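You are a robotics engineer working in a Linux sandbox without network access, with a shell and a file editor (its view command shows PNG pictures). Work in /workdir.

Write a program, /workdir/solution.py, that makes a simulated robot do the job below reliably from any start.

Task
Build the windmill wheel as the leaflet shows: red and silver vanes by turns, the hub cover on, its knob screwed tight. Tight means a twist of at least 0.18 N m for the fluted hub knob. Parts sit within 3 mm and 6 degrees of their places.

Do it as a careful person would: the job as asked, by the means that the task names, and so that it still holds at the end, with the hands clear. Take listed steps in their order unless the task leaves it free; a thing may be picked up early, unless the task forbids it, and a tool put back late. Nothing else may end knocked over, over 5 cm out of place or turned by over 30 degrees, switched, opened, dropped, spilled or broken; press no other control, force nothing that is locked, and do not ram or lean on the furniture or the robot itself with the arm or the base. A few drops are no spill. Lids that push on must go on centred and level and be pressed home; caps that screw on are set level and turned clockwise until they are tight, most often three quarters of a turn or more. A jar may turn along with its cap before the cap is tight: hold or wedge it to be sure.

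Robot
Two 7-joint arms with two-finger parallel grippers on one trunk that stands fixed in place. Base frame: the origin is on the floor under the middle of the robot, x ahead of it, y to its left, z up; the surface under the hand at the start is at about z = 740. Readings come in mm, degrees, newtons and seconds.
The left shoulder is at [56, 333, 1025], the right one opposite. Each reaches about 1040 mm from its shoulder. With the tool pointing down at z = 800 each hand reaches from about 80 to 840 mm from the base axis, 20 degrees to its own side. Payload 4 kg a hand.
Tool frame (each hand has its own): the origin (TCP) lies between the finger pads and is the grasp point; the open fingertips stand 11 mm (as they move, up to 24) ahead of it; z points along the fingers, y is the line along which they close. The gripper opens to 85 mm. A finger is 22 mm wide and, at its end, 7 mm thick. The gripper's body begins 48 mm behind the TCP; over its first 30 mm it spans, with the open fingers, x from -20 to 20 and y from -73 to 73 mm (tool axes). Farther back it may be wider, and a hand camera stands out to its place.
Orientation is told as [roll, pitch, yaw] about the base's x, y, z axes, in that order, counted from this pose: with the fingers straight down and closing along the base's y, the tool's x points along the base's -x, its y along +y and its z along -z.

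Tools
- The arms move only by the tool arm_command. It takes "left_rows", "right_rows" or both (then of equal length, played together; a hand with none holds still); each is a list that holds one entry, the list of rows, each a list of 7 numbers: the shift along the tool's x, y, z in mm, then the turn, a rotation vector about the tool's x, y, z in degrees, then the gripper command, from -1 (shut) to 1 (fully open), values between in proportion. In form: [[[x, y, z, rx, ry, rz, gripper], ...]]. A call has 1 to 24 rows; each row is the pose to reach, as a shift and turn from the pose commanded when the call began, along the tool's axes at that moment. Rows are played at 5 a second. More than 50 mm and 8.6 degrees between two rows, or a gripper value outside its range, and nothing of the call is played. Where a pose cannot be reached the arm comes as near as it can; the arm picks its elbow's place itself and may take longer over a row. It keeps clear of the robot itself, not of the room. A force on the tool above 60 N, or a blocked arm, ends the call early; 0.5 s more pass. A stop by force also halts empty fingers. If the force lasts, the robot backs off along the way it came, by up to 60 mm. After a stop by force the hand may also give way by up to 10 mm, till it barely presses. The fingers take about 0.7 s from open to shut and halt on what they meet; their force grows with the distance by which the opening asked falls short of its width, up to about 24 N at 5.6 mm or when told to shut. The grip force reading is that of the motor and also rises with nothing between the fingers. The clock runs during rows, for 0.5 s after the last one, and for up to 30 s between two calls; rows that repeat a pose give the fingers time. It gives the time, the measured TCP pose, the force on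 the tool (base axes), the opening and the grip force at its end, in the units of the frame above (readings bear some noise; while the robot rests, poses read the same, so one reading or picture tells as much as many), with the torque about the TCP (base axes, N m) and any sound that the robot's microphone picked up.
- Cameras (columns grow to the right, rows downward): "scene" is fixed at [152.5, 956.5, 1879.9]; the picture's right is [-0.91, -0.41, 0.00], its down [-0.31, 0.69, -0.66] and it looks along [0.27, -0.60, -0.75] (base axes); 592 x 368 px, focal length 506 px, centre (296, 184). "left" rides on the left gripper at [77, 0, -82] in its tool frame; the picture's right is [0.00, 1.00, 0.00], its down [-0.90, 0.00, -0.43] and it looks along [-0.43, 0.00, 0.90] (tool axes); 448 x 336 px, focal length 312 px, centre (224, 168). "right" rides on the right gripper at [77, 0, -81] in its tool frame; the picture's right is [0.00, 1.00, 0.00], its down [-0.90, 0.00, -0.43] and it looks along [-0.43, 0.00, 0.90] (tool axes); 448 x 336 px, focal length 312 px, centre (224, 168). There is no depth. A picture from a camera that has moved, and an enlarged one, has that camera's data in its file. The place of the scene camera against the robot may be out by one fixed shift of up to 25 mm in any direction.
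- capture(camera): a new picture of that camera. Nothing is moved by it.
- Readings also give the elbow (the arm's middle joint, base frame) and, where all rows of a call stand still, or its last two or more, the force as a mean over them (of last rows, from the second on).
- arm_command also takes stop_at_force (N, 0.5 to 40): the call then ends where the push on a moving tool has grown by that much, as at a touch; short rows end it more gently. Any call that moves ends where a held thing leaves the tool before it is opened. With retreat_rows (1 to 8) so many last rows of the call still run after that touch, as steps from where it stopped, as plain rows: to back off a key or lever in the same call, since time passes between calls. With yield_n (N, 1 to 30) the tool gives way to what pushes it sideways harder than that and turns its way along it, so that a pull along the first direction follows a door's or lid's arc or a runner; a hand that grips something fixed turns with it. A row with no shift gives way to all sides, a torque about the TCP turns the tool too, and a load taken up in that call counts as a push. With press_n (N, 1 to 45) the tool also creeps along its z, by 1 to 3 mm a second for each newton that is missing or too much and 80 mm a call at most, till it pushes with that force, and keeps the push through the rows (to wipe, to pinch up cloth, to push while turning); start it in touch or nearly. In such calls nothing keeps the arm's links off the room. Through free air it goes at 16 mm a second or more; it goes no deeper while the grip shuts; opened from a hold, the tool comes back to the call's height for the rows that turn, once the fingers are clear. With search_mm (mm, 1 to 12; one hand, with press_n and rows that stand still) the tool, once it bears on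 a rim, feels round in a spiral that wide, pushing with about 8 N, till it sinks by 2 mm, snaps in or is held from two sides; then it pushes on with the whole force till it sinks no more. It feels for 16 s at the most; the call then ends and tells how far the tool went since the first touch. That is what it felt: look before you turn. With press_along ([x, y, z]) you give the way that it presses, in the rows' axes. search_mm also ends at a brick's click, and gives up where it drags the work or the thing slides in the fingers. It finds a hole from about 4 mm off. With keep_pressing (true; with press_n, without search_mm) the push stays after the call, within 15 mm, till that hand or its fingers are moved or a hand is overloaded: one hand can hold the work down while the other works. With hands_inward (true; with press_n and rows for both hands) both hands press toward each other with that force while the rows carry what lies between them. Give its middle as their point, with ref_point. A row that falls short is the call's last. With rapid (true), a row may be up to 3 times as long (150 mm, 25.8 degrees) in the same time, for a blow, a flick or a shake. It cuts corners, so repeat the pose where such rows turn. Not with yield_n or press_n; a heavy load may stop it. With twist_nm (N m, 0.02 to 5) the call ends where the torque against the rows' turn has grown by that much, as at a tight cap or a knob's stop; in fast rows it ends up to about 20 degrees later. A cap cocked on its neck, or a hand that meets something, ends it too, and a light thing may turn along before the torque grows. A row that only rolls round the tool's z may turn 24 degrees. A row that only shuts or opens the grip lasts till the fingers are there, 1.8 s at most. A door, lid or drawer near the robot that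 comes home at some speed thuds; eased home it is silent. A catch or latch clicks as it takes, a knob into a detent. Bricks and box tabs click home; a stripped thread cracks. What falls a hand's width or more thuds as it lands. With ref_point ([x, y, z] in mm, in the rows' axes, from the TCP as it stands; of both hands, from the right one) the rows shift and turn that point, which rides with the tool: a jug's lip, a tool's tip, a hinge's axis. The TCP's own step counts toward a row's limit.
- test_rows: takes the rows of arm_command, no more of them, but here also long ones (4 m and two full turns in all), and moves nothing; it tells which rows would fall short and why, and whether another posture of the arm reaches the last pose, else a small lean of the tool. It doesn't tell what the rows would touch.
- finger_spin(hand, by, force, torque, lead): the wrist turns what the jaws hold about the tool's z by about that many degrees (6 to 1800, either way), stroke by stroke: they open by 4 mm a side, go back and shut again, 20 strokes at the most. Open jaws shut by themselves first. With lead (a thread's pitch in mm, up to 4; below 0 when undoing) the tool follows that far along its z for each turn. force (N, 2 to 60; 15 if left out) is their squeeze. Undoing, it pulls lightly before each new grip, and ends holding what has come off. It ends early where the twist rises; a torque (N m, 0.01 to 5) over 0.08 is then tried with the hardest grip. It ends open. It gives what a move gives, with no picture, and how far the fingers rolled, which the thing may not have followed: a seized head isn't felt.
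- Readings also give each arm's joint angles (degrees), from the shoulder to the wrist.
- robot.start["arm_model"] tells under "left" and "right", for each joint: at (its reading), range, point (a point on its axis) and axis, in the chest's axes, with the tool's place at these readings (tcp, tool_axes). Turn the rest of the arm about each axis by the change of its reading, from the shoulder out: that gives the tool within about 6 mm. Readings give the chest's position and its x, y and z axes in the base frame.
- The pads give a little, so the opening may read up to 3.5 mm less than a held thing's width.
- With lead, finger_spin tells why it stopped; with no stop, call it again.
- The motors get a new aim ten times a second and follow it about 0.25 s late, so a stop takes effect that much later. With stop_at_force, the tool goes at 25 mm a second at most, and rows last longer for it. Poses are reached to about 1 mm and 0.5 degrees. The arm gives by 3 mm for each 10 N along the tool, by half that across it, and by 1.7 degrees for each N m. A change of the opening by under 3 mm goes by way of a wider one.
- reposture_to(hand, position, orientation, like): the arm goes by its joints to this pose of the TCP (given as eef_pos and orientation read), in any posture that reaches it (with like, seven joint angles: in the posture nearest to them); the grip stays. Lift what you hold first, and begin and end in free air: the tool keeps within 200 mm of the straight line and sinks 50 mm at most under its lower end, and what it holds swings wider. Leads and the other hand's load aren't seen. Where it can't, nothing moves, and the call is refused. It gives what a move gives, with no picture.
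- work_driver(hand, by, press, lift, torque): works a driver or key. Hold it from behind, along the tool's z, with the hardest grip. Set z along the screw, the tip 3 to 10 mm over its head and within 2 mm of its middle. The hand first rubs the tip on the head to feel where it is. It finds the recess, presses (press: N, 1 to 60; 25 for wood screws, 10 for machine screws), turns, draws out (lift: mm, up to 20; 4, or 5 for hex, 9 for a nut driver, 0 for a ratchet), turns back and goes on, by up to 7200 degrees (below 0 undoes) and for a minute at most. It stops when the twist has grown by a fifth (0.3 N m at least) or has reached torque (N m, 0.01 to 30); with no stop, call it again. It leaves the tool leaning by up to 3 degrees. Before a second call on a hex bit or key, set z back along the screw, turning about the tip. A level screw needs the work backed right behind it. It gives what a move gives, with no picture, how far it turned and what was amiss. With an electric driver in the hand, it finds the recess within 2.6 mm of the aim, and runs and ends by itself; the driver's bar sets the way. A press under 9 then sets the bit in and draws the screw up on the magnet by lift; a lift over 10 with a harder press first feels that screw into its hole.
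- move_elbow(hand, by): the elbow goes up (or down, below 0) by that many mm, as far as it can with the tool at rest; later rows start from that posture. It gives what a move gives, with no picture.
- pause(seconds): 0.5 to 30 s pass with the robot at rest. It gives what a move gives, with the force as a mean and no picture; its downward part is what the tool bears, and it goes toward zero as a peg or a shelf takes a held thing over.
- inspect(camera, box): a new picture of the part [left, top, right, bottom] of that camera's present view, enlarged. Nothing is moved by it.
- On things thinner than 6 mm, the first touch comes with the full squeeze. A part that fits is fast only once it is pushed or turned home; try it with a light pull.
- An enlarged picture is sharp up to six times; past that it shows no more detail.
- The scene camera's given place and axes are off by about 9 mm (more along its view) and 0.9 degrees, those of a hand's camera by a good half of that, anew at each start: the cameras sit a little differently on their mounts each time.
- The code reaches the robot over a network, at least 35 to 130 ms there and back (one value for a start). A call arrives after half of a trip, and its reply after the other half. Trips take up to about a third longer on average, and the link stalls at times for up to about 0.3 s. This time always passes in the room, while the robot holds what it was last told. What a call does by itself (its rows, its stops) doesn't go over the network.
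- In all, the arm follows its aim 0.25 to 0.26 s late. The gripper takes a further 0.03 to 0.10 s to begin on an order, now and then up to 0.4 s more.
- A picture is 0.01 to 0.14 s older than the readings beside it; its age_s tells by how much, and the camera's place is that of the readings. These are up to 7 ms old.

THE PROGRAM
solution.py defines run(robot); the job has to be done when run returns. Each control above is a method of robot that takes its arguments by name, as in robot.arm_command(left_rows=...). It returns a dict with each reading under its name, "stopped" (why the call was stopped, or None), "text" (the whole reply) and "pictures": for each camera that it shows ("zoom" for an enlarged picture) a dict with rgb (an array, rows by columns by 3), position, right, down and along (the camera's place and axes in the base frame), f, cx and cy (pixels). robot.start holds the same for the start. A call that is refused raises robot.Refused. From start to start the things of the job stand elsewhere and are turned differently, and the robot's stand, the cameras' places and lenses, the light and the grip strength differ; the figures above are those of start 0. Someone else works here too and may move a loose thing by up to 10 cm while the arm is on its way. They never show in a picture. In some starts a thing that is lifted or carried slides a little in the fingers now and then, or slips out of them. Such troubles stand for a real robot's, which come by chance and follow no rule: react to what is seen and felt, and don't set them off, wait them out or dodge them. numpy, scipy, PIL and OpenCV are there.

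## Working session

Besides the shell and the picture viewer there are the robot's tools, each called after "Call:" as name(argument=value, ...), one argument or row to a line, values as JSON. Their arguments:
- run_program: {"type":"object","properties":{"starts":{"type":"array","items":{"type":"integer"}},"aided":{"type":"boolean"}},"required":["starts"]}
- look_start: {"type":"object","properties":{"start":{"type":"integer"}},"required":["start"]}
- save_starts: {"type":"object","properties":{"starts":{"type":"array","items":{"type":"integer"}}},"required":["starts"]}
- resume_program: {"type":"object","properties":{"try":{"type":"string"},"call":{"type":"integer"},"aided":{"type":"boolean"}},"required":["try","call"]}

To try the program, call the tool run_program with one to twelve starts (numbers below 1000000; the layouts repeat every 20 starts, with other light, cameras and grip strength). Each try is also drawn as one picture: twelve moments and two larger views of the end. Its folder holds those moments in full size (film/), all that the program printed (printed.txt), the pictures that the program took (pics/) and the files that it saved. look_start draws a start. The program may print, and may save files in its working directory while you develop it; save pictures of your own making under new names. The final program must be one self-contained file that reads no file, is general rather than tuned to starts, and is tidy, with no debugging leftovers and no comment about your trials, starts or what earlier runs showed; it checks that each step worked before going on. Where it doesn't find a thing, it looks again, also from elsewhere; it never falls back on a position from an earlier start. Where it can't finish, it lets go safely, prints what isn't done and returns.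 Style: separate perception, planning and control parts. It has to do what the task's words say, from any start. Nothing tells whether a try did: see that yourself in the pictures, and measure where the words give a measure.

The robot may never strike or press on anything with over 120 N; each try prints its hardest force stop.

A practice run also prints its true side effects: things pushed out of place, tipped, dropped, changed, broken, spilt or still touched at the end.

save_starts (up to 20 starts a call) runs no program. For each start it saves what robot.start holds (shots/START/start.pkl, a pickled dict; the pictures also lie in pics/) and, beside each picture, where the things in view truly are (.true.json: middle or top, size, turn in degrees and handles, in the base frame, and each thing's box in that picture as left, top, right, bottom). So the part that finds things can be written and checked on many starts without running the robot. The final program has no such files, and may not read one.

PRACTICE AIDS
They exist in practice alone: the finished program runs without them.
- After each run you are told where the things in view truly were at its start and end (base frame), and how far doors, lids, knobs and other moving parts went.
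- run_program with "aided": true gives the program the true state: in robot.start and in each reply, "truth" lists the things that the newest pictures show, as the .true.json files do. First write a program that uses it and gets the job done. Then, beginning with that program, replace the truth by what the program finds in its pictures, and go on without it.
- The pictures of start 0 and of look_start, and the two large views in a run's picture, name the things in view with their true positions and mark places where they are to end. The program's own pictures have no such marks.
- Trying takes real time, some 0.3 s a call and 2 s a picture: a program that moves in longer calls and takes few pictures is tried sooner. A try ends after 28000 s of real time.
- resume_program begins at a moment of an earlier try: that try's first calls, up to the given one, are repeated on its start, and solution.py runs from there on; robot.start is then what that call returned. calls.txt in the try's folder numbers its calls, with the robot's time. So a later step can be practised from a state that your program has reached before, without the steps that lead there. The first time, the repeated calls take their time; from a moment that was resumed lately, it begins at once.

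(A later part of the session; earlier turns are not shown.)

View /tmp/m4004b.png

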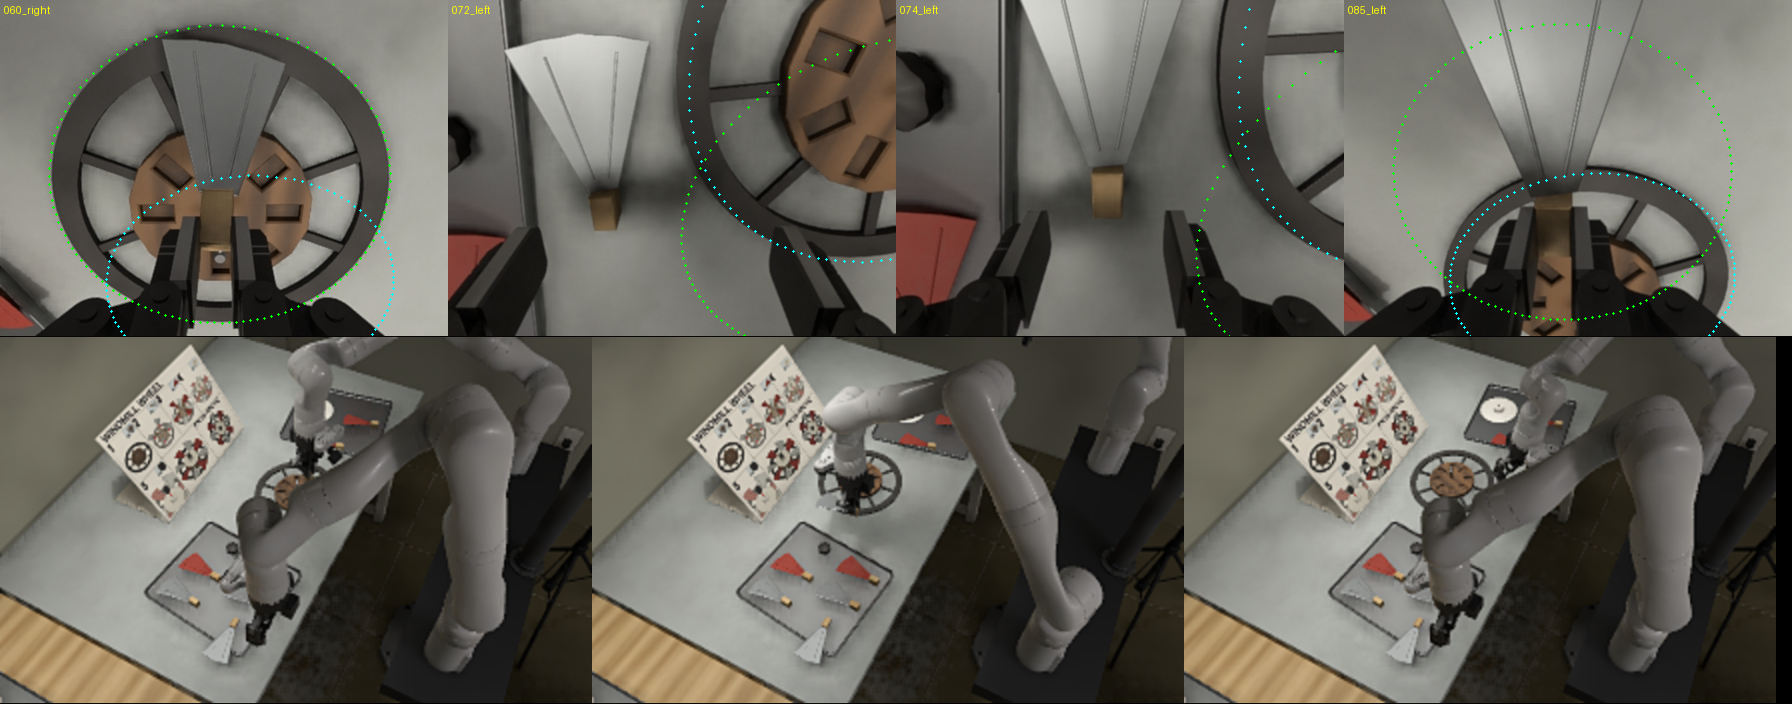

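```bash
cd /workdir && ls src dev && cat dev/build.sh && wc -l src/* && cat dev/hook.py | head -120
```

```text
dev:
a8.pkl
ba.py
bias.py
brief.sh
build.sh
common.py
crop.py
ctx.sh
drift.py
drops.sh
home_err.py
hook.py
kd.sh
knobfit.py
knobopt.py
knobturn.py
knobviews.py
leaf.py
lib0.py
m1.py
margins.py
mont.py
moves.py
patch.py
reach.py
show.py
slides.py
t1.py
t2.py
t_fallen.py
t_false.py
t_fits.py
t_foot.py
t_knob.py
t_load.py
t_turn.py
tri.py
wig.py
x_aim.py
x_droop.py
x_drop.py
x_knob.py
x_knobdrop.py
x_p.py
x_post.py
x_pull.py
x_slide.py
x_twist.py

src:
1_geometry.py
2_models.py
3_perception.py
4_planning.py
5_control.py
6_job.py
#!/bin/bash
cd /workdir
cat src/[1-6]_*.py > solution.py
if [ -n "$1" ]; then cat dev/hook.py >> solution.py; shift; for f in "$@"; do cat $f >> solution.py; done; fi
python -c "import solution" && wc -l solution.py; rm -rf __pycache__
  132 src/1_geometry.py
  304 src/2_models.py
  536 src/3_perception.py
  456 src/4_planning.py
  225 src/5_control.py
  419 src/6_job.py
 2072 total


# ---------------- development hook (not part of the final file) ----------------
import pickle, sys, traceback, time as _time
np.set_printoptions(precision=2, suppress=True, linewidth=200, legacy="1.25")
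_S = dict(n=0, calls=0, job=None, truth=None)
_NAMES = {'windmill wheel frame': WHEEL, 'red windmill vane': RED_VANE, 'silver windmill vane': SILVER_VANE,
          'windmill hub cover': COVER, 'fluted hub knob': KNOB, 'windmill leaflet': LEAFLET}
_CENTRE = {WHEEL: (0, 0, 31.4), RED_VANE: (43.9, 0, 12.2), SILVER_VANE: (43.9, 0, 12.2), COVER: (0, 0, 10),
           KNOB: (0, 0, 12), LEAFLET: (96, 0, 132.5)}
def _txt(p): return f'{place(p).round(1)} yaw {yaw_of(p):.1f} tilt {tilt_of(p):.1f}'
def _vs(shape, pose):
    shape = shape if shape in _CENTRE else WHEEL
    c = apply(pose, _CENTRE[shape])
    ts = [t for t in _S['truth'] or [] if _NAMES.get(t['name']) is shape]
    if not ts: return f'{shape.name} {_txt(pose)}'
    t = min(ts, key=lambda t: norm(c - t['centre']))
    dy = wrap(yaw_of(pose) - t['yaw'] - 90 * (shape is LEAFLET), shape.period) if shape.period else 0
    return f"{shape.name} {_txt(pose)} ERR {(c - t['centre']).round(1)} dyaw {dy:.1f} true tilt {t['tilt']}"
def _wrap(owner, name, after):
    old = owner[name] if isinstance(owner, dict) else getattr(owner, name)
    def new(*a, **k):
        r = old(*a, **k); after(r, *a, **k); return r
    owner.__setitem__(name, new) if isinstance(owner, dict) else setattr(owner, name, new)
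def _state():
    j = _S['job']; sc = j.scene
    return dict(wheel=sc.wheel and sc.wheel.pose, leaflet=sc.leaflet and sc.leaflet.pose,
                loose=[(p.shape.name, p.pose) for p in sc.loose], filled=[s.filled for s in sc.seats],
                offsets=[s.offset for s in sc.seats], tab=np.packbits(sc.table), bare=np.packbits(sc.bare),
                mounts={s: a.mount for s, a in j.arms.items()}, openings={s: a.opening for s, a in j.arms.items()},
                loads={s: a.load and (a.load.shape.name, a.load.pose) for s, a in j.arms.items()})
def _call(r, link, control, **k):
    _S['calls'] += 1
    if 'truth' in r: _S['truth'] = r['truth']
    f = sys._getframe(2); names = []
    while f and f.f_code.co_name not in ('attempt', 'run'):
        if f.f_code.co_name not in ('new', 'play', 'look', '<genexpr>', 'follow'): names.append(f.f_code.co_name)
        f = f.f_back
    where = '<'.join(names[:3]); R = link.readings
    if control == 'capture':
        side = k['camera']; a = _S['job'].arms[side]
        p = dict(r['pictures'][side]); p['png'] = cv2.imencode('.png', np.asarray(p.pop('rgb'), np.uint8))[1].tobytes()
        pickle.dump(dict(pic=p, side=side, tool=a.pose, width=a.width, truth=r.get('truth'), where=where, call=_S['calls'], **_state()),
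                    open(f"v{_S['n']:03d}.pkl", 'wb'))
        print(f"[{_S['calls']}] view {_S['n']} {side} {where}"); _S['n'] += 1
    elif control == 'arm_command':
        side = 'left' if 'left_rows' in k else 'right'; a = _S['job'].arms[side]
        extra = [l[:150] for l in r['text'].split('\n') if not l.startswith(('left_', 'right_', 'chest', 'time', 'left joints', 'right joints'))]
        print(f"[{_S['calls']}] {R['time']:.0f}s {side[0]} {where} n{len(k[side + '_rows'][0])} {place(a.pose)} f{facing_of(a.pose):.0f} l{norm(lean_of(a.pose)):.0f} w{a.width} F{a.reading('contact_force').round(1)} T{a.reading('torque')[2]} sw{swivel_of(side, a.pose, a.reading('elbow')):.0f} q{a.reading('joint angles').round().astype(int)}", *extra)
    elif control != 'pause': print(f"[{_S['calls']}]", control, k, r['stopped'], [l[:150] for l in r['text'].split('\n') if not l.startswith(('left_', 'right_', 'chest', 'time', 'left joints', 'right joints'))])
_wrap(Link, 'call', _call)
_wrap(Job, 'line_up', lambda r, *a: print('      HOME', place(r)))
_wrap(Job, '__init__', lambda r, j, robot: _S.update(job=j, n=0, calls=0))
_wrap(Scene, 'track_wheel', lambda r, sc, *a, **k: print('      WHEEL', r, _vs(WHEEL, sc.wheel.pose), _S.get('last')))
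_wrap(globals(), 'fit', lambda r, *a, **k: _S.update(last=(round(r.support, 2), r.count)))
_wrap(globals(), 'best_fit', lambda r, *a, **k: print(f'      FIT {sys._getframe(2).f_code.co_name} {r.support:.2f}/{r.count}', _vs(r.shape, r.pose)))
_wrap(Arm, 'weigh_load', lambda r, a: print('      WEIGHT', round(r, 2), a.load.shape.name))
_wrap(Arm, 'wind_up', lambda r, *a: print('      TWIST', round(r, 3)))
_wrap(globals(), 'find_parts', lambda r, *a, **k: [print(f'      SEEN {s.support:.2f}/{s.count}', _vs(s.shape, s.pose)) for s in r])
for _n in ('find_leaflet', 'find_wheel'):
    _wrap(globals(), _n, lambda r, *a, _n=_n, **k: print('      ', _n, r and f'{r.support:.2f}/{r.count} ' + _vs(r.shape, r.pose)))
_wrap(globals(), 'calibrate', lambda r, *a, **k: print('      CAL', place(r[0]), rotation_vector(r[0]), round(r[2], 2), _vs(WHEEL, r[1])))
_run = run
def run(robot):
    t0 = _time.process_time()
    try: _run(robot)
    except Exception: traceback.print_exc(file=sys.stdout)
    print(' ' * 2600); print('cpu', round(_time.process_time() - t0), 'views', _S['n'])
```

```bash
cd /workdir && grep -n "^class \|^def \|    def " solution.py
```

```text
29:def make_pose(position=(0, 0, 0), axes=np.eye(3)):
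35:def shift(x, y, z):
39:def turn(vector):
44:def turn_about(point, vector):
48:def level_pose(position, yaw=0.0):
52:def raised(pose, height):
56:def place(pose):
60:def apply(pose, points):
64:def unit(vectors):
68:def heading(angle):
74:def bearing(vector):
78:def wrap(angle, period=360.0):
82:def angle_between(a, b):
86:def swing(a, b):
91:def rotation_vector(pose):
95:def yaw_of(pose):
99:def tilt_of(pose):
103:def distance(a, b):
107:def level_distance(a, b):
111:def turn_between(a, b):
115:def turned_like(pose, other, period):
121:def blend(a, b, share):
126:def grid(xs, ys, zs):
130:def dot(a, b):
163:class Shape:
174:    def radius(self):
178:    def middle(self):
182:    def sparse_edges(self):
191:class Thing:
196:    def points(self):
200:    def middle(self):
203:    def heights_over_faces(self, points):
207:    def contains(self, points, margin=0.0):
210:    def touches(self, other, margin):
216:    def hides(self, eye, points, margin):
227:def join(edge_sets):
231:def select(edges, chosen):
235:def moved(pose, edges):
241:def edge(start, end, face, side, tone, spacing):
249:def rim(outline, height, tone, spacing, face=Z):
256:def prism(outline, bottom, top, tone, spacing):
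266:def printed(outline, tone, spacing):
272:def hull_edges(corners, tone, spacing):
282:def hull_solid(corners):
286:def solid(outline, bottom, top, pose=np.eye(4)):
290:def circle(radius, corners):
294:def polygon(*corners):
298:def rectangle(x0, x1, y0, y1):
302:def wheel_shape():
318:def vane_shape(name, tone):
331:def cover_shape():
339:def knob_shape():
349:def leaflet_shape():
362:def assembly_shape(things):
364:    def uncovered(points, owner):
377:def rolled(angle):
382:def tipped(angle):
387:def is_upside_down(part):
391:def is_toppled(part):
395:def gripping_frame(part):
402:def sagged(load):
408:def fingertip(opening):
414:def hand_shape(opening, with_body=True):
459:def white_balanced(rgb):
471:class View:
474:    def __init__(self, picture, mount, fingers):
492:    def eye(self):
496:    def tone_masks(self):
508:    def plain(self):
513:    def pixels_of(self, camera_points):
517:    def project(self, points, poses):
523:    def scale_at(self, point):
527:    def covers(self, pixels, border=3):
530:    def shows(self, points):
533:    def indices(self, pixels):
537:    def unhidden(self, points, others):
540:    def outline(self, edges, poses):
551:    def edge_strength(self, tone, dx, dy, level, normal):
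559:    def edge_profiles(self, tones, probes, normals):
570:    def edge_map(self, tone, slack):
582:def match_edges(view, thing, others, reach):
602:def edge_errors(matches, camera, pose, tolerance):
609:def nudged(pose, change):
613:def support_of(matches, slack=1.5):
619:def fit(shape, guess, views, others, spread, reach=6.0, offset=np.eye(4)):
627:    def matches_within(mm):
632:    def errors(trial, found, tolerance):
644:def best_fit(shape, guess, views, others, spread, offset=np.eye(4)):
651:def colour_scores(view, shape, poses):
658:def has_its_colour(view, shape, pose):
666:def shows_bore(view, foot):
673:def shows_other_face(view, part, others):
686:def outline_scores(view, shape, poses, slack):
699:def search(view, shape, places, turns, others, spread, step, tries=4):
720:def convincing(sighting, support=0.68):
724:def places_in(view, shape, step, height):
734:def find_wheel(view, shape, spread):
740:def find_leaflet(view):
747:def fallen_poses(shape):
761:def can_rest(sighting):
766:def is_new(view, shape, points, others):
776:def find_parts(view, shape, others, fallen):
792:def calibrate(views, wheel_poses):
802:    def picture_errors(trial, tolerance):
806:    def all_errors(trial, tolerance):
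816:def cells_under(points):
821:class Seat:
829:class Scene:
832:    def __init__(self):
844:    def pose_of(self, seat):
847:    def open_seats(self, shape):
850:    def filled_seats(self):
853:    def lying(self, shape):
856:    def is_missing(self, shape):
859:    def mounted(self, wheel_pose, without=None):
863:    def things(self, without=None):
868:    def is_bare(self, points):
873:    def table_spots(self, step):
877:    def extend_table(self, part):
883:    def lift_off(self, part):
888:    def forget_near(self, point):
891:    def take_in(self, view, lost=None):
903:    def track_wheel(self, view, in_front=(), guess=None):
915:    def locate_wheel(self, view):
923:    def add_parts(self, view, shape, fallen):
933:    def track_part(self, views, part):
951:    def shows_seated(self, view, seat):
962:def measure_load(view, tool, load):
1008:def other_side(side):
1012:def tool_pose(position, facing, lean=(0, 0, 0)):
1017:def backed_off(tool):
1021:def lean_of(tool):
1025:def is_canted(shape, tool):
1031:def facing_of(tool):
1035:def twist_of(side, tool):
1042:def wrist_of(side, tool):
1047:def forearm_axes(wrist):
1055:def arm_line(side, tool):
1062:def arm_gap(side, tools, other_tools):
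1068:def strain(side, tool):
1081:def swivel_of(side, tool, elbow):
1087:def rest_pose(side):
1091:def overhead_pose(spot, height, facing):
1097:def lowest_point(things):
1101:def is_free(things, obstacles, margin=1.0):
1107:def plan_look(scene, spot, height, sides=SIDES, facing=None):
1119:def calibration_poses(side, wheel):
1131:def pitched_grasp(shape, facing, pitch):
1142:def holds(shape):
1152:def settled_in_fingers(shape, pose):
1160:def equivalents(shape, pose):
1164:def best_choice(side, choices, obstacles):
1177:def taking_pose(shape, tool):
1186:def makeshifts(shape):
1205:def taking_choice(scene, side, part, hold):
1217:def leaving_choice(side, shape, hold, goal, obstacles):
1223:def leaving_costs(scene, seat):
1231:def in_the_way(scene, part):
1239:def blockers_of(scene):
1243:def transfers_of(scene, part, onward):
1254:def plan_transfer(scene, shape):
1267:    def urgency(way):
1273:def revised(scene, transfer):
1281:def resting_hold(load):
1294:def plan_resting(scene, side, part, hold):
1310:def blade_sweeps():
1318:def plan_turning(scene, side, load):
1341:def viewing_pose(scene, side, tool, thing, aside):
1353:def ring_rests():
1363:def knob_sweeps():
1372:def plan_screwing(scene, failed):
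1396:def in_rows(path, step=40.0, turn_step=7.5):
1405:def plan_route(side, start, goal, wrist_roll, bodies, obstacles):
1415:    def path(share, bow):
1420:    def placed(tool):
1439:class Setback(Exception):
1442:    def __init__(self, message, where=None, tries=1):
1447:class Link:
1450:    def __init__(self, robot):
1454:    def call(self, control, **arguments):
1463:class Arm:
1466:    def __init__(self, link, side):
1473:    def reading(self, name):
1477:    def pose(self):
1482:    def width(self):
1485:    def weigh_load(self):
1489:    def is_caught(self):
1492:    def resists_pull(self):
1500:    def carried(self):
1503:    def bodies(self):
1507:    def placed(self, tool):
1510:    def look(self):
1514:    def look_at_load(self):
1523:    def play(self, poses, **options):
1542:    def is_astray(self):
1545:    def check_load(self):
1550:    def follow(self, poses):
1556:    def line_to(self, goal, step):
1560:    def move(self, goal, step=20):
1563:    def centre_on(self, goal):
1569:    def mend_posture(self):
1583:    def travel(self, goal, obstacles):
1591:    def feel_toward(self, goal, force, step=4):
1599:    def press(self, poses, force, **options):
1608:    def wiggle_in(self):
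1613:    def set_opening(self, opening):
1617:    def let_go(self):
1621:    def set_down(self):
1628:    def clear_pose(self, tool, height=CLEAR_HEIGHT):
1634:    def rise(self, height=CLEAR_HEIGHT):
1639:    def wind_up(self, poses, axis, enough):
1666:class Job:
1667:    def __init__(self, robot):
1674:    def steps(self):
1687:    def attempt(self, step):
1704:    def send(self, side, goal):
1712:    def park(self, side, nearby=()):
1718:    def free_hands(self):
1731:    def withdraw(self):
1738:    def view_from(self, side, pose):
1743:    def close_view(self, side, tool, thing, aside=0):
1746:    def overhead_views(self, spots, height=SURVEY_HEIGHT, **wishes):
1751:    def around_wheel(self, xs, ys):
1754:    def find_frame(self):
1765:    def note_leaflet(self, views):
1769:    def set_up_camera(self, side):
1786:    def survey(self):
1790:    def look_for(self, shape):
1804:    def follow_wheel(self, view, in_front=()):
1808:    def regain_wheel(self):
1815:    def mount_parts(self, count):
1824:    def carry_out(self, transfer):
1838:    def choose_transfer(self, shape):
1849:    def reach_for(self, arm, transfer):
1858:    def revise(self, arm, transfer, views):
1869:    def take(self, arm, part, choice):
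1888:    def turn_over(self, arm):
1917:    def lay_down(self, arm):
1925:    def line_up(self, arm, seat):
1942:    def insert(self, arm, seat):
1943:        def way_left():
1964:    def wheel_views(self, *taken):
1972:    def misplaced(self, seats, *taken):
1980:    def check_seats(self, seats, *taken):
1988:    def check_wheel(self):
1994:    def screw_knob(self):
2004:        def wheel_now():
2029:    def hold_frame(self, arm, rest):
2036:    def tighten(self, arm, grip, axis, stroke):
2038:        def arc(start, end, step):
2042:        def angle_now():
2063:def run(robot):
```

```bash
cd /workdir && sed -n 1275,1665p solution.py
```

```text
    onward = {transfer.seat: leaving_costs(scene, transfer.seat)}
    ways = [way for way in transfers_of(scene, transfer.part, onward) if way.side == transfer.side]
    return min(ways, default=None,
               key=lambda way: way.cost + turn_between(way.grip.tool, transfer.grip.tool) / 30)


def resting_hold(load):
    """The tool in the frame in which its load will lie.

    A vane held crosswise is left to fall flat. A knob taken on its head is laid on its side,
    and one taken on its side is left to rock upright.
    """
    if load.shape not in VANES:
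        lean = lean_of(inv(load.pose))
        return turn(unit(lean) * min(MOST_PITCH - norm(lean), 0)) @ inv(load.pose)
    options = (inv(load.pose @ rolled(angle)) for angle in (0, 180, 30, -30, 55, -55, 130, -130))
    return min(options, key=lambda hold: (hold[2, 2] > 0, is_canted(load.shape, hold)))


def plan_resting(scene, side, part, hold):
    """The tool pose that leaves a held part on bare table, where it can be taken home from."""
    shape, obstacles = part.shape, scene.things()
    costs = np.min([leaving_costs(scene, seat) for seat in scene.open_seats(shape)], axis=0)
    onward = [holds(shape)[k] for k in costs.argsort()[:3]]
    spots = sorted(scene.table_spots(20), key=lambda spot: norm(spot - part.middle))
    for spot, yaw in itertools.product(spots, range(0, 360, 30) if shape in VANES else [0]):
        laid = Thing(shape, level_pose(spot, yaw))
        if scene.is_bare(laid.points) and is_free([laid], obstacles, 25):
            choice = leaving_choice(side, shape, hold, laid.pose, obstacles)
            if choice.cost < 1 and any(taking_choice(scene, next_side, laid, next_hold).cost < 1.3
                                       for next_side, next_hold, _ in onward):
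                return choice.tool
    return None


def blade_sweeps():
    """Ways to roll a vane over by the end of its blade, as tool poses in the vane's frame."""
    pinch = make_pose((101, 0, 0), np.column_stack([-Y, Z, -X]))
    for face, way in itertools.product((0, 180), (1, -1)):
        yield np.array([rolled(way * angle) @ BLADE @ turn(face * X) @ pinch
                        for angle in np.linspace(0, 180, 25)])


def plan_turning(scene, side, load):
    """Where the hands meet to turn a vane over: above the table, if possible off the wheel."""
    helper, sweeps, options = other_side(side), list(blade_sweeps()), []
    for spot, yaw, slope in itertools.product(scene.table_spots(70), (60, 90, 120), (35, 55)):
        vane = level_pose(spot + 115 * Z, -yaw * SIDES[side]) @ turn(-slope * Y) @ rolled(180)
        tool = vane @ inv(load.pose)
        cost = (strain(side, tool) + abs(spot[1]) / 200
                + max(200 - level_distance(vane, scene.wheel.pose), 0) / 100
                + 10 * np.mean(~scene.table[cells_under(spot + circle(80, 8))]))
        for sweep in sweeps if cost < np.inf else ():
            poses = [*(vane @ sweep[::3]), *backed_off(vane @ sweep[[0, -1]])]
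            twist = max(abs(twist_of(helper, pose)) for pose in poses[-2:]) / 100
            total = cost + twist + max(strain(helper, pose) for pose in poses)
            options += [(total, Turning(tool, sweep), poses)] if total < np.inf else []
    for _, turning, poses in sorted(options, key=lambda option: option[0]):
        hand = Thing(hand_shape(ROLLING_OPENING), turning.tool)
        helping = [Thing(hand_shape(BLADE_OPENING), pose) for pose in poses]
        if (arm_gap(side, [turning.tool], poses) > ARM_GAP and is_free(helping, [hand])
                and is_free([hand, *helping], scene.things(), 10)):
            return turning
    return None


def viewing_pose(scene, side, tool, thing, aside):
    """A pose like the tool's, above the clear height, that shows all of a thing from close by."""
    hand = hand_shape(85)
    centred = make_pose(thing.middle, tool[:3, :3]) @ shift(-15, 0, -75)
    for share, way in itertools.product((1, 0.6, 0.3, 0), (1, -1, 0)):
        pose = blend(raised(tool, 40), centred, share) @ shift(0, way * aside, 0)
        pose = raised(pose, max(CLEAR_HEIGHT + 15 - lowest_point([Thing(hand, pose)]), 0))
        if strain(side, pose) < np.inf and is_free([Thing(hand, pose)], scene.things()):
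            break
    return pose


def ring_rests():
    """Tool poses in the wheel's frame with the shut fingertips on the ring between two vanes."""
    for facing, lean in itertools.product((0, 90, 180, 270), (18, 26, 36, 46)):
        tool = tool_pose((0, 0, 0), facing, lean * Y)
        tips = Thing(hand_shape(0, False), tool).points
        lowest = tips[tips[:, 2] < tips[:, 2].min() + 0.1].mean(0)
        for gap in np.arange(22.5, 360, 45):
            yield turn(gap * Z) @ shift(*((RING_MIDDLE, 0, RING_TOP) - lowest)) @ tool


def knob_sweeps():
    """Ways to turn the knob: how awkward each is, its stroke, its poses in the wheel's frame."""
    for pitch, stroke in itertools.product((0, 12, 24, 36), (135, 90, 45)):
        for facing in range(0, 360, 15):
            grip = raised(pitched_grasp(KNOB, facing, pitch), KNOB_SEAT)
            yield pitch / 8 + 270 / stroke, stroke, [turn(-angle * Z) @ grip for angle in
                                                     np.arange(0, stroke + 1, 22.5)]


def plan_screwing(scene, failed):
    """One hand turns the knob while the other rests on the ring, unlike in the failed plans."""
    wheel, options = scene.wheel.pose, []
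    for turner, (cost, stroke, sweep) in itertools.product(SIDES, knob_sweeps()):
        sweep = wheel @ sweep
        cost += (abs(twist_of(turner, sweep[len(sweep) // 2])) / 90
                 + max(strain(turner, raised(tool, lift)) for tool in sweep for lift in (0, 50))
                 + sum((old.turner, old.stroke) == (turner, stroke) for old in failed))
        options += [(cost, turner, stroke, sweep)] if cost < np.inf else []
    rests = [Choice(norm(lean_of(rest)) / 40 + sum(distance(rest, old.rest) < 30 for old in failed),
                    wheel @ rest, 0, 1) for rest in ring_rests()]
    for _, turner, stroke, sweep in sorted(options, key=lambda option: option[0]):
        holder = other_side(turner)
        hands = [Thing(hand_shape(GRIPS[KNOB].leaving + 14), tool)
                 for tool in (*sweep, raised(sweep[0], 50))]
        tools = [hand.pose for hand in hands]
        apart = [rest._replace(cost=rest.cost + SIDES[turner] * (rest.tool - wheel)[1, 3] / 100)
                 for rest in rests if arm_gap(turner, tools, [rest.tool]) > ARM_GAP]
        rest = best_choice(holder, apart, [*hands, *scene.things(scene.wheel)])
        if rest is not NO_CHOICE and is_free(hands, scene.things(scene.seats[-1])):
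            return Screwing(turner, inv(wheel) @ sweep[0], stroke, holder, inv(wheel) @ rest.tool)
    return None


def in_rows(path, step=40.0, turn_step=7.5):
    """Poses along a path, given as a function from 0 to 1, that are close enough to be rows."""
    marks = [path(share) for share in np.linspace(0, 1, 9)]
    rate = max(max(distance(a, b) / step, turn_between(a, b) / turn_step)
               for a, b in zip(marks, marks[1:]))
    count = max(int(np.ceil(8 * rate)), 1)
    return [path((k + 1) / count) for k in range(count)]


def plan_route(side, start, goal, wrist_roll, bodies, obstacles):
    """Rows through free air that keep the wrist within its range, or None.

    `bodies` are the hand and its load in the tool frame. Where the straight way
    is blocked, the route bows up and toward the robot.
    """
    first_twist = wrist_roll + wrap(twist_of(side, start) - wrist_roll)
    ends = np.array([[*place(tool), *lean_of(tool), twist]
                     for tool, twist in ((start, first_twist), (goal, twist_of(side, goal)))])

    def path(share, bow):
        state = ends[0] + share * (ends[1] - ends[0])
        position, lean, twist = state[:3] + bow * np.sin(np.pi * share), state[3:6], state[6]
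        return tool_pose(position, twist - twist_of(side, tool_pose(position, 0, lean)), lean)

    def placed(tool):
        return [Thing(body.shape, tool @ body.pose) for body in bodies]

    obstacles = [thing for thing in obstacles if is_free(placed(start) + placed(goal), [thing], 5)]
    for up, back in ((0, 0), (20, 0), (40, 0), (60, 0), (20, 60), (90, 40), (40, 120), (100, 180)):
        route = partial(path, bow=up * Z - back * X)
        if all(is_free(placed(tool), obstacles, 4) for tool in in_rows(route, 14)):
            return in_rows(route)
    return None

# =============================================================================
# Control
# =============================================================================

ROWS_PER_CALL = 23
REST_JOINTS = [-25, 16, 5, 104, 0, 60, 30]
HEAVIEST = 1.2  # no part weighs that much by itself


class Setback(Exception):
    """A step did not work and has used up so many tries; things near `where` may have moved."""

    def __init__(self, message, where=None, tries=1):
        super().__init__(message)
        self.where, self.tries = where, tries


class Link:
    """The robot and its latest readings."""

    def __init__(self, robot):
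        self.robot = robot
        self.readings = dict(robot.start)

    def call(self, control, **arguments):
        try:
            reply = getattr(self.robot, control)(**arguments)
        except self.robot.Refused as refusal:
            raise Setback(f"{control} was refused: {refusal}") from refusal
        self.readings.update(reply)
        return reply


class Arm:
    """One arm with its gripper and its camera."""

    def __init__(self, link, side):
        self.link, self.side = link, side
        self.aim = self.pose  # the commanded pose, from which rows count
        self.opening = 85.0
        self.mount = np.eye(4)  # from the camera's reported pose to its true one
        self.load = None  # the held part, in the tool frame

    def reading(self, name):
        return np.asarray(self.link.readings[f"{self.side}_{name}"], float)

    @property
    def pose(self):
        axes = Rotation.from_euler("xyz", self.reading("orientation"), degrees=True).as_matrix()
        return make_pose(self.reading("eef_pos"), axes @ np.diag([-1, 1, -1]))

    @property
    def width(self):
        return float(self.reading("gripper_width"))

    def weigh_load(self):
        self.play([self.aim] * 6)
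        return -self.reading("mean force")[2]

    def is_caught(self):
        return all(self.weigh_load() > HEAVIEST for _ in range(2))

    def resists_pull(self):
        """Lifts the held part a little and lowers it again. Returns whether it is caught."""
        start = self.pose
        self.move(raised(start, 6), 2)
        caught = self.is_caught()
        self.move(start, 2)
        return caught

    def carried(self):
        return [Thing(self.load.shape, self.pose @ self.load.pose)] if self.load else []

    def bodies(self):
        hand = Thing(hand_shape(round(max(self.width, self.opening))), np.eye(4))
        return [hand, self.load, sagged(self.load)] if self.load else [hand]

    def placed(self, tool):
        return [Thing(body.shape, tool @ body.pose) for body in self.bodies()]

    def look(self):
        picture = self.link.call("capture", camera=self.side)["pictures"][self.side]
        return View(picture, self.mount, Thing(hand_shape(round(self.width), False), self.pose))

    def look_at_load(self):
        """Takes a picture and measures in it how the load sits in the fingers."""
        view = self.look()
        measured = measure_load(view, self.pose, self.load)
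        if measured is None:
            raise Setback(f"the {self.load.shape.name} cannot be made out in the fingers")
        self.load.pose = measured
        return view

    def play(self, poses, **options):
        """Plays poses as rows. Returns whether the arm was stopped on the way."""
        gripper = float(np.clip(self.opening / 42.5 - 1, -1, 1))
        for first in range(0, len(poses), ROWS_PER_CALL):
            batch = poses[first:first + ROWS_PER_CALL]
            rows = [[*place(step).tolist(), *rotation_vector(step).tolist(), gripper]
                    for step in inv(self.aim) @ batch]
            reply = self.link.call("arm_command", **{f"{self.side}_rows": [rows]}, **options)
            self.aim = batch[-1]
            short = "out of reach" in reply["text"] and self.is_astray()
            if short or reply["stopped"]:
                self.aim = self.pose
            self.check_load()
            if short:
                raise Setback(f"the {self.side} hand fell short of its aim")
            if reply["stopped"]:
                return True
        return False

    def is_astray(self):
        return distance(self.aim, self.pose) > 2.5 or turn_between(self.aim, self.pose) > 1.5

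    def check_load(self):
        if self.load and self.width < GRIPS[self.load.shape].width - 5:
            name, self.load = self.load.shape.name, None
            raise Setback(f"the {name} has left the {self.side} hand", place(self.pose))

    def follow(self, poses):
        """Goes through free air and comes to rest."""
        if self.play([*poses, poses[-1]]):
            raise Setback(f"the {self.side} arm was stopped: {self.link.readings['stopped']}")
        self.aim = blend(self.aim, self.pose, 1 if self.is_astray() else 0.3)

    def line_to(self, goal, step):
        start = self.aim
        return in_rows(lambda share: blend(start, goal, share), step)

    def move(self, goal, step=20):
        self.follow(self.line_to(goal, step))

    def centre_on(self, goal):
        """Corrects what the hand, in free air, is off to the side of a pose."""
        if level_distance(self.pose, goal) > 1.2:
            self.aim = blend(self.aim, self.pose, 0.8)
            self.move(goal)

    def mend_posture(self):
        """Restores the posture that the plans count on: no joint turned over, the elbow up."""
        joints = self.reading("joint angles")
        if not self.load and (np.abs(joints[[0, 2, 4]]).max() > 95 or joints[5] < 0):
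            with suppress(Setback):
                self.rise(TABLE + 200)
            position = place(raised(rest_pose(self.side), 90)).tolist()
            self.link.call("reposture_to", hand=self.side, position=position,
                           orientation=[0, 0, 180], like=REST_JOINTS)
            self.aim = self.pose
        if swivel_of(self.side, self.pose, self.reading("elbow")) > 45:
            self.link.call("move_elbow", hand=self.side, by=200)
            self.aim = self.pose

    def travel(self, goal, obstacles):
        self.mend_posture()
        wrist_roll = -SIDES[self.side] * self.reading("joint angles")[6]
        rows = plan_route(self.side, self.aim, goal, wrist_roll, self.bodies(), obstacles)
        if not rows:
            raise Setback(f"the {self.side} hand finds no free way")
        self.follow(rows)

    def feel_toward(self, goal, force, step=4):
        """Goes slowly until something pushes back. Returns whether something did."""
        start, way = self.aim, place(goal) - place(self.aim)
        touched = self.play([*self.line_to(goal, step), goal], stop_at_force=force)
        if touched and "on the row's line" in self.link.readings["stopped"]:
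            self.aim = blend(start, goal, (place(self.pose) - place(start)) @ way / (way @ way))
        return touched

    def press(self, poses, force, **options):
        """Plays rows while pushing straight down."""
        down = (self.aim[:3, :3].T @ -Z).tolist()
        stopped = self.play(poses, press_n=force, press_along=down, **options)
        if not stopped:
            give = 1 + 0.3 * force
            self.aim = raised(self.aim, (self.pose - self.aim)[2, 3] - give)
        return stopped

    def wiggle_in(self):
        """Feels round for the opening under the held part and pushes it in."""
        self.press([self.aim] * 10, 10, search_mm=3)
        self.aim = self.pose

    def set_opening(self, opening):
        self.opening = opening
        self.play([self.aim])

    def let_go(self):
        grip, self.load = GRIPS[self.load.shape], None
        self.set_opening(ROLLING_OPENING if self.width > grip.width + 3 else grip.leaving)

    def set_down(self):
        """Lowers the load until it bears on something and lets go. Returns it as it then lies."""
        self.feel_toward(raised(self.aim, TABLE - 3 - lowest_point(self.carried())), 3, step=5)
        part, = self.carried()
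        self.let_go()
        return part

    def clear_pose(self, tool, height=CLEAR_HEIGHT):
        """The pose, raised until the hand and its load are above a height."""
        placed = self.placed(tool)
        lowest = min(lowest_point(placed[:2]), lowest_point(placed) + SAG_ROOM)
        return raised(tool, max(height - lowest, 0))

    def rise(self, height=CLEAR_HEIGHT):
        goal = self.clear_pose(self.aim, height)
        if distance(goal, self.aim) > 3:
            self.move(goal, 12)

    def wind_up(self, poses, axis, enough):
        """Turns clockwise about a vertical axis, step by step. Returns the most twist met.

        Single readings are noisy, so three in a row are averaged.
        """
        twists, most = [0, 0], 0
        for pose in poses:
            self.play([pose])
            lever = (place(self.pose) - axis) / 1000
            torque = self.reading("torque") + np.cross(lever, self.reading("contact_force"))
            twists.append(torque[2])
            most = max(most, np.mean(twists[-3:]))
            if most >= enough:
                break
        return most

# =============================================================================
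# The job
# =============================================================================

TRIES = 10  # setbacks that one step may have
SURVEY_HEIGHT = 450
DROOP_ROOM = 28  # parts come in so much higher, lest a drooping blade drag the wheel along
# The knob needs 0.18 N m. It is turned to FIRM; where the fingers slip before that, TIGHT will do.
TIGHT, FIRM = 0.24, 0.36
```

```bash
cd /workdir && sed -n 1665,2072p solution.py
```

```text
class Job:
    def __init__(self, robot):
        link = Link(robot)
        self.arms = {side: Arm(link, side) for side in SIDES}
        self.scene = Scene()
        self.hint = None  # where a part was last known before it went missing
        self.screwing_plans = []  # those tried so far

    def steps(self):
        """The leaflet's steps in their order, between getting ready and the last check."""
        vanes = [f"{shape.name} {number}" for shape in VANES for number in (1, 2, 3, 4)]
        return [("finding the wheel frame", self.find_frame),
                *((f"setting up the {side} camera", partial(self.set_up_camera, side))
                  for side in SIDES),
                ("finding the parts", self.survey),
                *((name, partial(self.mount_parts, count)) for count, name in enumerate(vanes, 1)),
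                ("the hub cover", partial(self.mount_parts, 9)),
                ("setting the knob on", partial(self.mount_parts, 10)),
                ("screwing the knob tight", self.screw_knob),
                ("the last check", self.check_wheel)]

    def attempt(self, step):
        tries_left = TRIES
        while tries_left > 0:
            try:
                step()
                return True
            except Setback as setback:
                print("Setback:", setback)
                tries_left -= setback.tries
                if setback.where is not None:
                    self.hint = setback.where
                    self.scene.forget_near(setback.where)
                self.free_hands()
        return False

    # ---- moving about

    def send(self, side, goal):
        """Sends one arm to a pose, with the other one out of its way."""
        self.park(other_side(side))
        arm = self.arms[side]
        arm.rise()
        arm.travel(goal, self.scene.things())
        return arm

    def park(self, side, nearby=()):
        arm = self.arms[side]
        if distance(arm.pose, rest_pose(side)) > 10:
            arm.rise()
            arm.travel(rest_pose(side), [*self.scene.things(), *nearby])

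    def free_hands(self):
        """Sets down what is still held and lifts both hands clear."""
        for arm in self.arms.values():
            with suppress(Setback):
                if arm.load:
                    self.lay_down(arm)
            with suppress(Setback):
                if arm.load:
                    arm.set_down()
                elif arm.opening < arm.width - 3:
                    arm.set_opening(arm.width + 8)
                arm.rise(CLEAR_HEIGHT + 20)

    def withdraw(self):
        for side in SIDES:
            with suppress(Setback):
                self.park(side)

    # ---- looking

    def view_from(self, side, pose):
        self.arms[side].rise()
        self.arms[side].opening = 85
        return self.send(side, pose).look()

    def close_view(self, side, tool, thing, aside=0):
        return self.view_from(side, viewing_pose(self.scene, side, tool, thing, aside))

    def overhead_views(self, spots, height=SURVEY_HEIGHT, **wishes):
        for spot in spots:
            if plan := plan_look(self.scene, spot, height, **wishes):
                yield self.view_from(*plan)

    def around_wheel(self, xs, ys):
        return place(self.scene.wheel.pose) + grid(xs, ys, [0])

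    def find_frame(self):
        spots = [(600, 0), (600, 200), (600, -200), (450, 0), (700, 0)]
        for view in self.overhead_views(spots):
            if sighting := find_wheel(view, WHEEL, UNCALIBRATED):
                yaw = wrap(yaw_of(sighting.pose), WHEEL.period)
                self.scene.wheel = Thing(WHEEL, level_pose((*sighting.pose[:2, 3], TABLE), yaw))
                behind = self.overhead_views(self.around_wheel([130], [0, 120, -120]))
                self.note_leaflet(itertools.chain([view], behind))
                return
        raise Setback("the wheel frame is not to be seen")

    def note_leaflet(self, views):
        if sighting := next(filter(None, map(find_leaflet, views)), None):
            self.scene.leaflet = Thing(LEAFLET, sighting.pose)

    def set_up_camera(self, side):
        wheel = self.scene.wheel
        views, poses, mount = [], [], np.eye(4)
        overhead = self.overhead_views(self.around_wheel([0], [0]), sides=[side])
        near = (self.view_from(side, tool) for tool in calibration_poses(side, wheel))
        for view in itertools.chain(overhead, near):
            view.pose = view.reported @ mount
            if sighting := find_wheel(view, WHEEL, UNCALIBRATED):
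                views.append(view)
                poses.append(turned_like(sighting.pose, wheel.pose, WHEEL.period))
                mount, wheel.pose, error = calibrate(views, poses)
        if len(views) < 3 or error > 0.5:
            raise Setback(f"the {side} camera's pictures of the wheel frame do not agree")
        self.arms[side].mount = mount
        views[0].pose = views[0].reported @ mount
        self.note_leaflet(views[:1])

    def survey(self):
        for view in self.overhead_views(self.around_wheel([0], [-330, 0, 260, 470])):
            self.scene.take_in(view)

    def look_for(self, shape):
        """Looks for a missing part: first where it was lost, then all over the table."""
        near, self.hint = [] if self.hint is None else [self.hint], None
        spots = self.around_wheel([-70, 110], [-400, -200, 0, 200, 400, 550])
        everywhere = sorted(spots, key=lambda spot: spot[1])
        for view in itertools.chain(self.overhead_views(near, 380),
                                    self.overhead_views(near, 300, facing=0),
                                    self.overhead_views(everywhere, 380, facing=0)):
            self.scene.take_in(view, lost=shape)
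            if not self.scene.is_missing(shape):
                return
        if not self.scene.lying(shape):
            raise Setback(f"a {shape.name} is not to be found")

    def follow_wheel(self, view, in_front=()):
        if not self.scene.track_wheel(view, in_front):
            raise Setback("the wheel frame is not seen where it was")

    def regain_wheel(self):
        views = self.overhead_views(self.around_wheel([-20], [0, 120, -120]))
        if self.scene.wheel_lost and not any(map(self.scene.locate_wheel, views)):
            raise Setback("the wheel frame is not to be found")

    # ---- taking and placing

    def mount_parts(self, count):
        """Mounts parts in the leaflet's order until so many sit in the wheel."""
        while len(self.scene.filled_seats()) < count:
            shape = next(filter(self.scene.open_seats, PARTS))
            if self.scene.is_missing(shape):
                self.look_for(shape)
            if self.scene.open_seats(shape):
                self.carry_out(self.choose_transfer(shape))

    def carry_out(self, transfer):
        arm, part, seat = self.arms[transfer.side], transfer.part, transfer.seat
        if transfer.home and part.shape is COVER:
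            self.check_seats(self.scene.filled_seats())
        transfer = self.reach_for(arm, transfer)
        self.take(arm, part, transfer.grip)
        if is_upside_down(*arm.carried()):
            self.turn_over(arm)
        if not transfer.home:
            raise Setback(f"the {part.shape.name} first has to lie elsewhere")
        self.insert(arm, seat)
        seated = Thing(seat.shape, self.scene.pose_of(seat))
        self.check_seats([seat], self.close_view(arm.side, arm.pose, seated))

    def choose_transfer(self, shape):
        self.regain_wheel()
        if transfer := plan_transfer(self.scene, shape):
            return transfer
        part = (blockers_of(self.scene) + self.scene.lying(shape))[0]
        views = list(self.overhead_views(part.middle + grid([0], [-45, 45], [0]), 260, facing=0))
        if views and self.scene.track_part(views, part):
            if transfer := plan_transfer(self.scene, shape):
                return transfer
        raise Setback(f"no {shape.name} can be gripped", part.middle)

    def reach_for(self, arm, transfer):
        """Measures the part from two places on the way to it. Returns the revised transfer."""
        self.hint = transfer.part.middle
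        first = self.close_view(arm.side, transfer.grip.tool, transfer.part, aside=35)
        transfer = self.revise(arm, transfer, [first])
        arm.opening = GRIPS[transfer.part.shape].taking + 16
        arm.move(raised(transfer.grip.tool, 32))
        return self.revise(arm, transfer, [first, arm.look()])

    def revise(self, arm, transfer, views):
        name = transfer.part.shape.name
        if not self.scene.track_part(views, transfer.part):
            raise Setback(f"the {name} does not lie where it was seen before")
        transfer = revised(self.scene, transfer)
        if not transfer:
            raise Setback(f"the {name} cannot be gripped as planned")
        if turn_between(arm.pose, transfer.grip.tool) > 30:
            self.send(arm.side, arm.clear_pose(transfer.grip.tool))
        return transfer

    def take(self, arm, part, choice):
        shape, tool = part.shape, taking_pose(part.shape, choice.tool)
        arm.opening = choice.opening
        arm.move(raised(tool, 24))
        if arm.feel_toward(tool, 5) and distance(arm.pose, tool) > 3:
            raise Setback(f"the fingers met something above the {shape.name}", part.middle)
        arm.set_opening(0)
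        excess, held = arm.width - GRIPS[shape].width, inv(arm.pose) @ part.pose
        if not -3 < excess < (15 if shape in VANES else 3):
            raise Setback(f"the grip on the {shape.name} is {arm.width:.0f} mm wide", part.middle)
        self.scene.lift_off(part)
        arm.load = Thing(shape, held if excess > 3 else settled_in_fingers(shape, held))
        arm.rise()
        if arm.is_caught():
            arm.set_down()
            raise Setback(f"the {shape.name} is caught on something", part.middle, tries=4)
        if excess > 3:
            raise Setback(f"the {shape.name} is held crosswise and first has to lie flat")

    def turn_over(self, arm):
        """The other hand takes the held vane by its blade, rolls it over and gives it back."""
        load, helper = arm.load, self.arms[other_side(arm.side)]
        plan = plan_turning(self.scene, arm.side, load)
        if not plan:
            raise Setback(f"the hands cannot meet to turn the {load.shape.name} over")
        self.send(arm.side, plan.tool).look_at_load()
        sweep = arm.pose @ load.pose @ plan.sweep
        helper.opening = BLADE_OPENING
        helper.travel(backed_off(sweep[0]), [*self.scene.things(), *arm.placed(arm.pose)])
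        try:
            if helper.feel_toward(sweep[0], 4, step=5) and distance(helper.pose, sweep[0]) > 3:
                raise Setback("the fingers met something on their way to the blade")
            helper.set_opening(0)
            if not helper.feel_toward(sweep[0] @ shift(0, 0, -7), 3, step=1):
                raise Setback("the fingers have no hold of the blade")
            helper.move(sweep[0])
            arm.load = None
            arm.set_opening(ROLLING_OPENING)
            helper.follow(list(sweep))
            load.pose = load.pose @ rolled(180)
        finally:
            arm.set_opening(0)
            arm.load = load
            helper.set_opening(BLADE_OPENING)
            helper.move(backed_off(helper.aim))
            self.park(helper.side, arm.placed(arm.pose))
        arm.check_load()

    def lay_down(self, arm):
        arm.rise()
        part, = arm.carried()
        tool = plan_resting(self.scene, arm.side, part, resting_hold(arm.load))
        if tool is None:
            raise Setback(f"there is no bare place for the {part.shape.name}")
        self.scene.loose.append(self.send(arm.side, arm.clear_pose(tool)).set_down())

    def line_up(self, arm, seat):
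        """Holds the part over its seat and measures both. Returns the tool pose that seats it."""
        scene, load = self.scene, arm.load
        for _ in range(4):
            goal = scene.pose_of(seat)
            choice = leaving_choice(arm.side, seat.shape, inv(load.pose), goal, scene.things())
            if choice is NO_CHOICE:
                break
            in_seat = inv(goal) @ choice.tool @ load.pose
            above = arm.clear_pose(choice.tool)
            self.send(arm.side, raised(above, DROOP_ROOM)).move(above)
            self.follow_wheel(arm.look_at_load(), arm.carried())
            home = scene.pose_of(seat) @ in_seat @ inv(load.pose)
            if level_distance(arm.pose, home) < 15 and turn_between(arm.pose, home) < 8:
                return home
        raise Setback(f"the {seat.shape.name} cannot be brought over its seat")

    def insert(self, arm, seat):
        def way_left():
            return arm.pose[2, 3] - home[2, 3]

        play = min(seat.entry / 2, 4)
        for _ in range(3):
            home = self.line_up(arm, seat)
            arm.move(raised(home, max(way_left(), seat.entry + 6)))
            if not arm.feel_toward(hover := raised(home, seat.entry + 5), 5, step=5):
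                arm.centre_on(hover)
                arm.feel_toward(raised(home, -10), 5, step=3)
            if 0.3 * play < way_left() < seat.entry + 4:
                arm.wiggle_in()
            if -7 < way_left() < play or arm.resists_pull():
                arm.let_go()
                seat.filled = True
                arm.rise(CLEAR_HEIGHT + 15)
                return
        raise Setback(f"the {seat.shape.name} does not go home")

    # ---- checking

    def wheel_views(self, *taken):
        """Pictures in which the wheel is measured: first those at hand, then new ones."""
        yield from filter(self.scene.track_wheel, taken)
        for aside in (0, 70, -70):
            self.regain_wheel()
            views = self.overhead_views(self.around_wheel([-15], [aside]), 360)
            yield from filter(self.scene.track_wheel, views)

    def misplaced(self, seats, *taken):
        """The seats whose parts no picture shows in place."""
        for view in self.wheel_views(*taken):
            seats = [seat for seat in seats if not self.scene.shows_seated(view, seat)]
            if not seats:
                break
        return seats

    def check_seats(self, seats, *taken):
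        """Has every part that is not in its seat mounted anew."""
        for seat in (wrong := self.misplaced(seats, *taken)):
            seat.filled = False
        if wrong:
            where = place(self.scene.pose_of(wrong[0]))
            raise Setback(f"a {wrong[0].shape.name} does not sit right", where)

    def check_wheel(self):
        if wrong := self.misplaced(self.scene.seats):
            raise Setback("not seen in place: " + ", ".join(seat.shape.name for seat in wrong))

    # ---- the knob

    def screw_knob(self):
        scene = self.scene
        self.regain_wheel()
        plan = plan_screwing(scene, self.screwing_plans)
        if not plan:
            raise Setback("the hands cannot both reach the wheel")
        self.screwing_plans.append(plan)
        turner, holder = self.arms[plan.turner], self.arms[plan.holder]
        rest = scene.wheel.pose @ plan.rest

        def wheel_now():
            self.follow_wheel(turner.look(), [Thing(hand_shape(0), holder.pose)])
            if distance(scene.wheel.pose @ plan.rest, rest) > 8:
                raise Setback("the wheel frame has moved")
            return scene.wheel.pose

        turner.opening, holder.opening = 60, 0
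        self.send(plan.turner, raised(scene.wheel.pose @ plan.grip, 50))
        wheel_now()
        holder.travel(backed_off(raised(rest, 45)), scene.things())
        try:
            holder.move(raised(rest, 35))
            self.hold_frame(holder, wheel_now() @ plan.rest)
            wheel = wheel_now()
            self.tighten(turner, wheel @ plan.grip, place(wheel), plan.stroke)
        finally:
            turner.set_opening(GRIPS[KNOB].leaving)
            turner.rise(CLEAR_HEIGHT + 30)
            holder.rise(TABLE + 45)
            holder.move(backed_off(holder.aim))
            self.park(plan.holder)
        scene.seats[-1].offset = shift(0, 0, KNOB_SEAT)
        if self.misplaced(scene.seats[-1:], turner.look()):
            raise Setback("the knob does not sit down on the cover")

    def hold_frame(self, arm, rest):
        arm.move(raised(rest, 25))
        arm.feel_toward(raised(rest, -7), 4)
        if abs(arm.pose[2, 3] - rest[2, 3]) > 4:
            raise Setback("the fingers did not come down on the ring")
        arm.press([arm.aim] * 5, 15, keep_pressing=True)

    def tighten(self, arm, grip, axis, stroke):
        """Turns the knob clockwise, stroke by stroke, until it resists with the twist asked."""
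        def arc(start, end, step):
            angles = np.linspace(start, end, int(abs(end - start) / step) + 2)[1:]
            return [turn_about(axis, -angle * Z) @ grip for angle in angles]

        def angle_now():
            return wrap(facing_of(grip) - facing_of(arm.pose))

        arm.opening = GRIPS[KNOB].leaving
        arm.move(raised(grip, 35))
        if arm.feel_toward(grip, 5) and distance(arm.pose, grip) > 3:
            raise Setback("the fingers met something above the knob")
        free_run, twists = 360 * (THREAD_START - KNOB_SEAT) / THREAD_PITCH, []
        for _ in range(int(1.6 * free_run / stroke)):
            arm.set_opening(0)
            if abs(arm.width - GRIPS[KNOB].width) > 3:
                raise Setback(f"the grip on the knob is {arm.width:.0f} mm wide")
            if arm.press(arc(0, stroke, 6), 4, twist_nm=0.25):
                twists.append(arm.wind_up(arc(angle_now(), stroke + 5, 3)[:15], axis, FIRM))
                if max(twists) >= (TIGHT if len(twists) > 2 else FIRM):
                    return
            arm.set_opening(GRIPS[KNOB].leaving)
            arm.follow(arc(angle_now(), 0, 7.5))
        raise Setback("the knob does not tighten")


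def run(robot):
    job = Job(robot)
    steps = job.steps()
    while steps and job.attempt(steps[0][1]):
        steps.pop(0)
    job.withdraw()
    if steps:
        print("Not done:", "; ".join(name for name, _ in steps))
    else:
        print("The windmill wheel is built and its knob is tight.")
```

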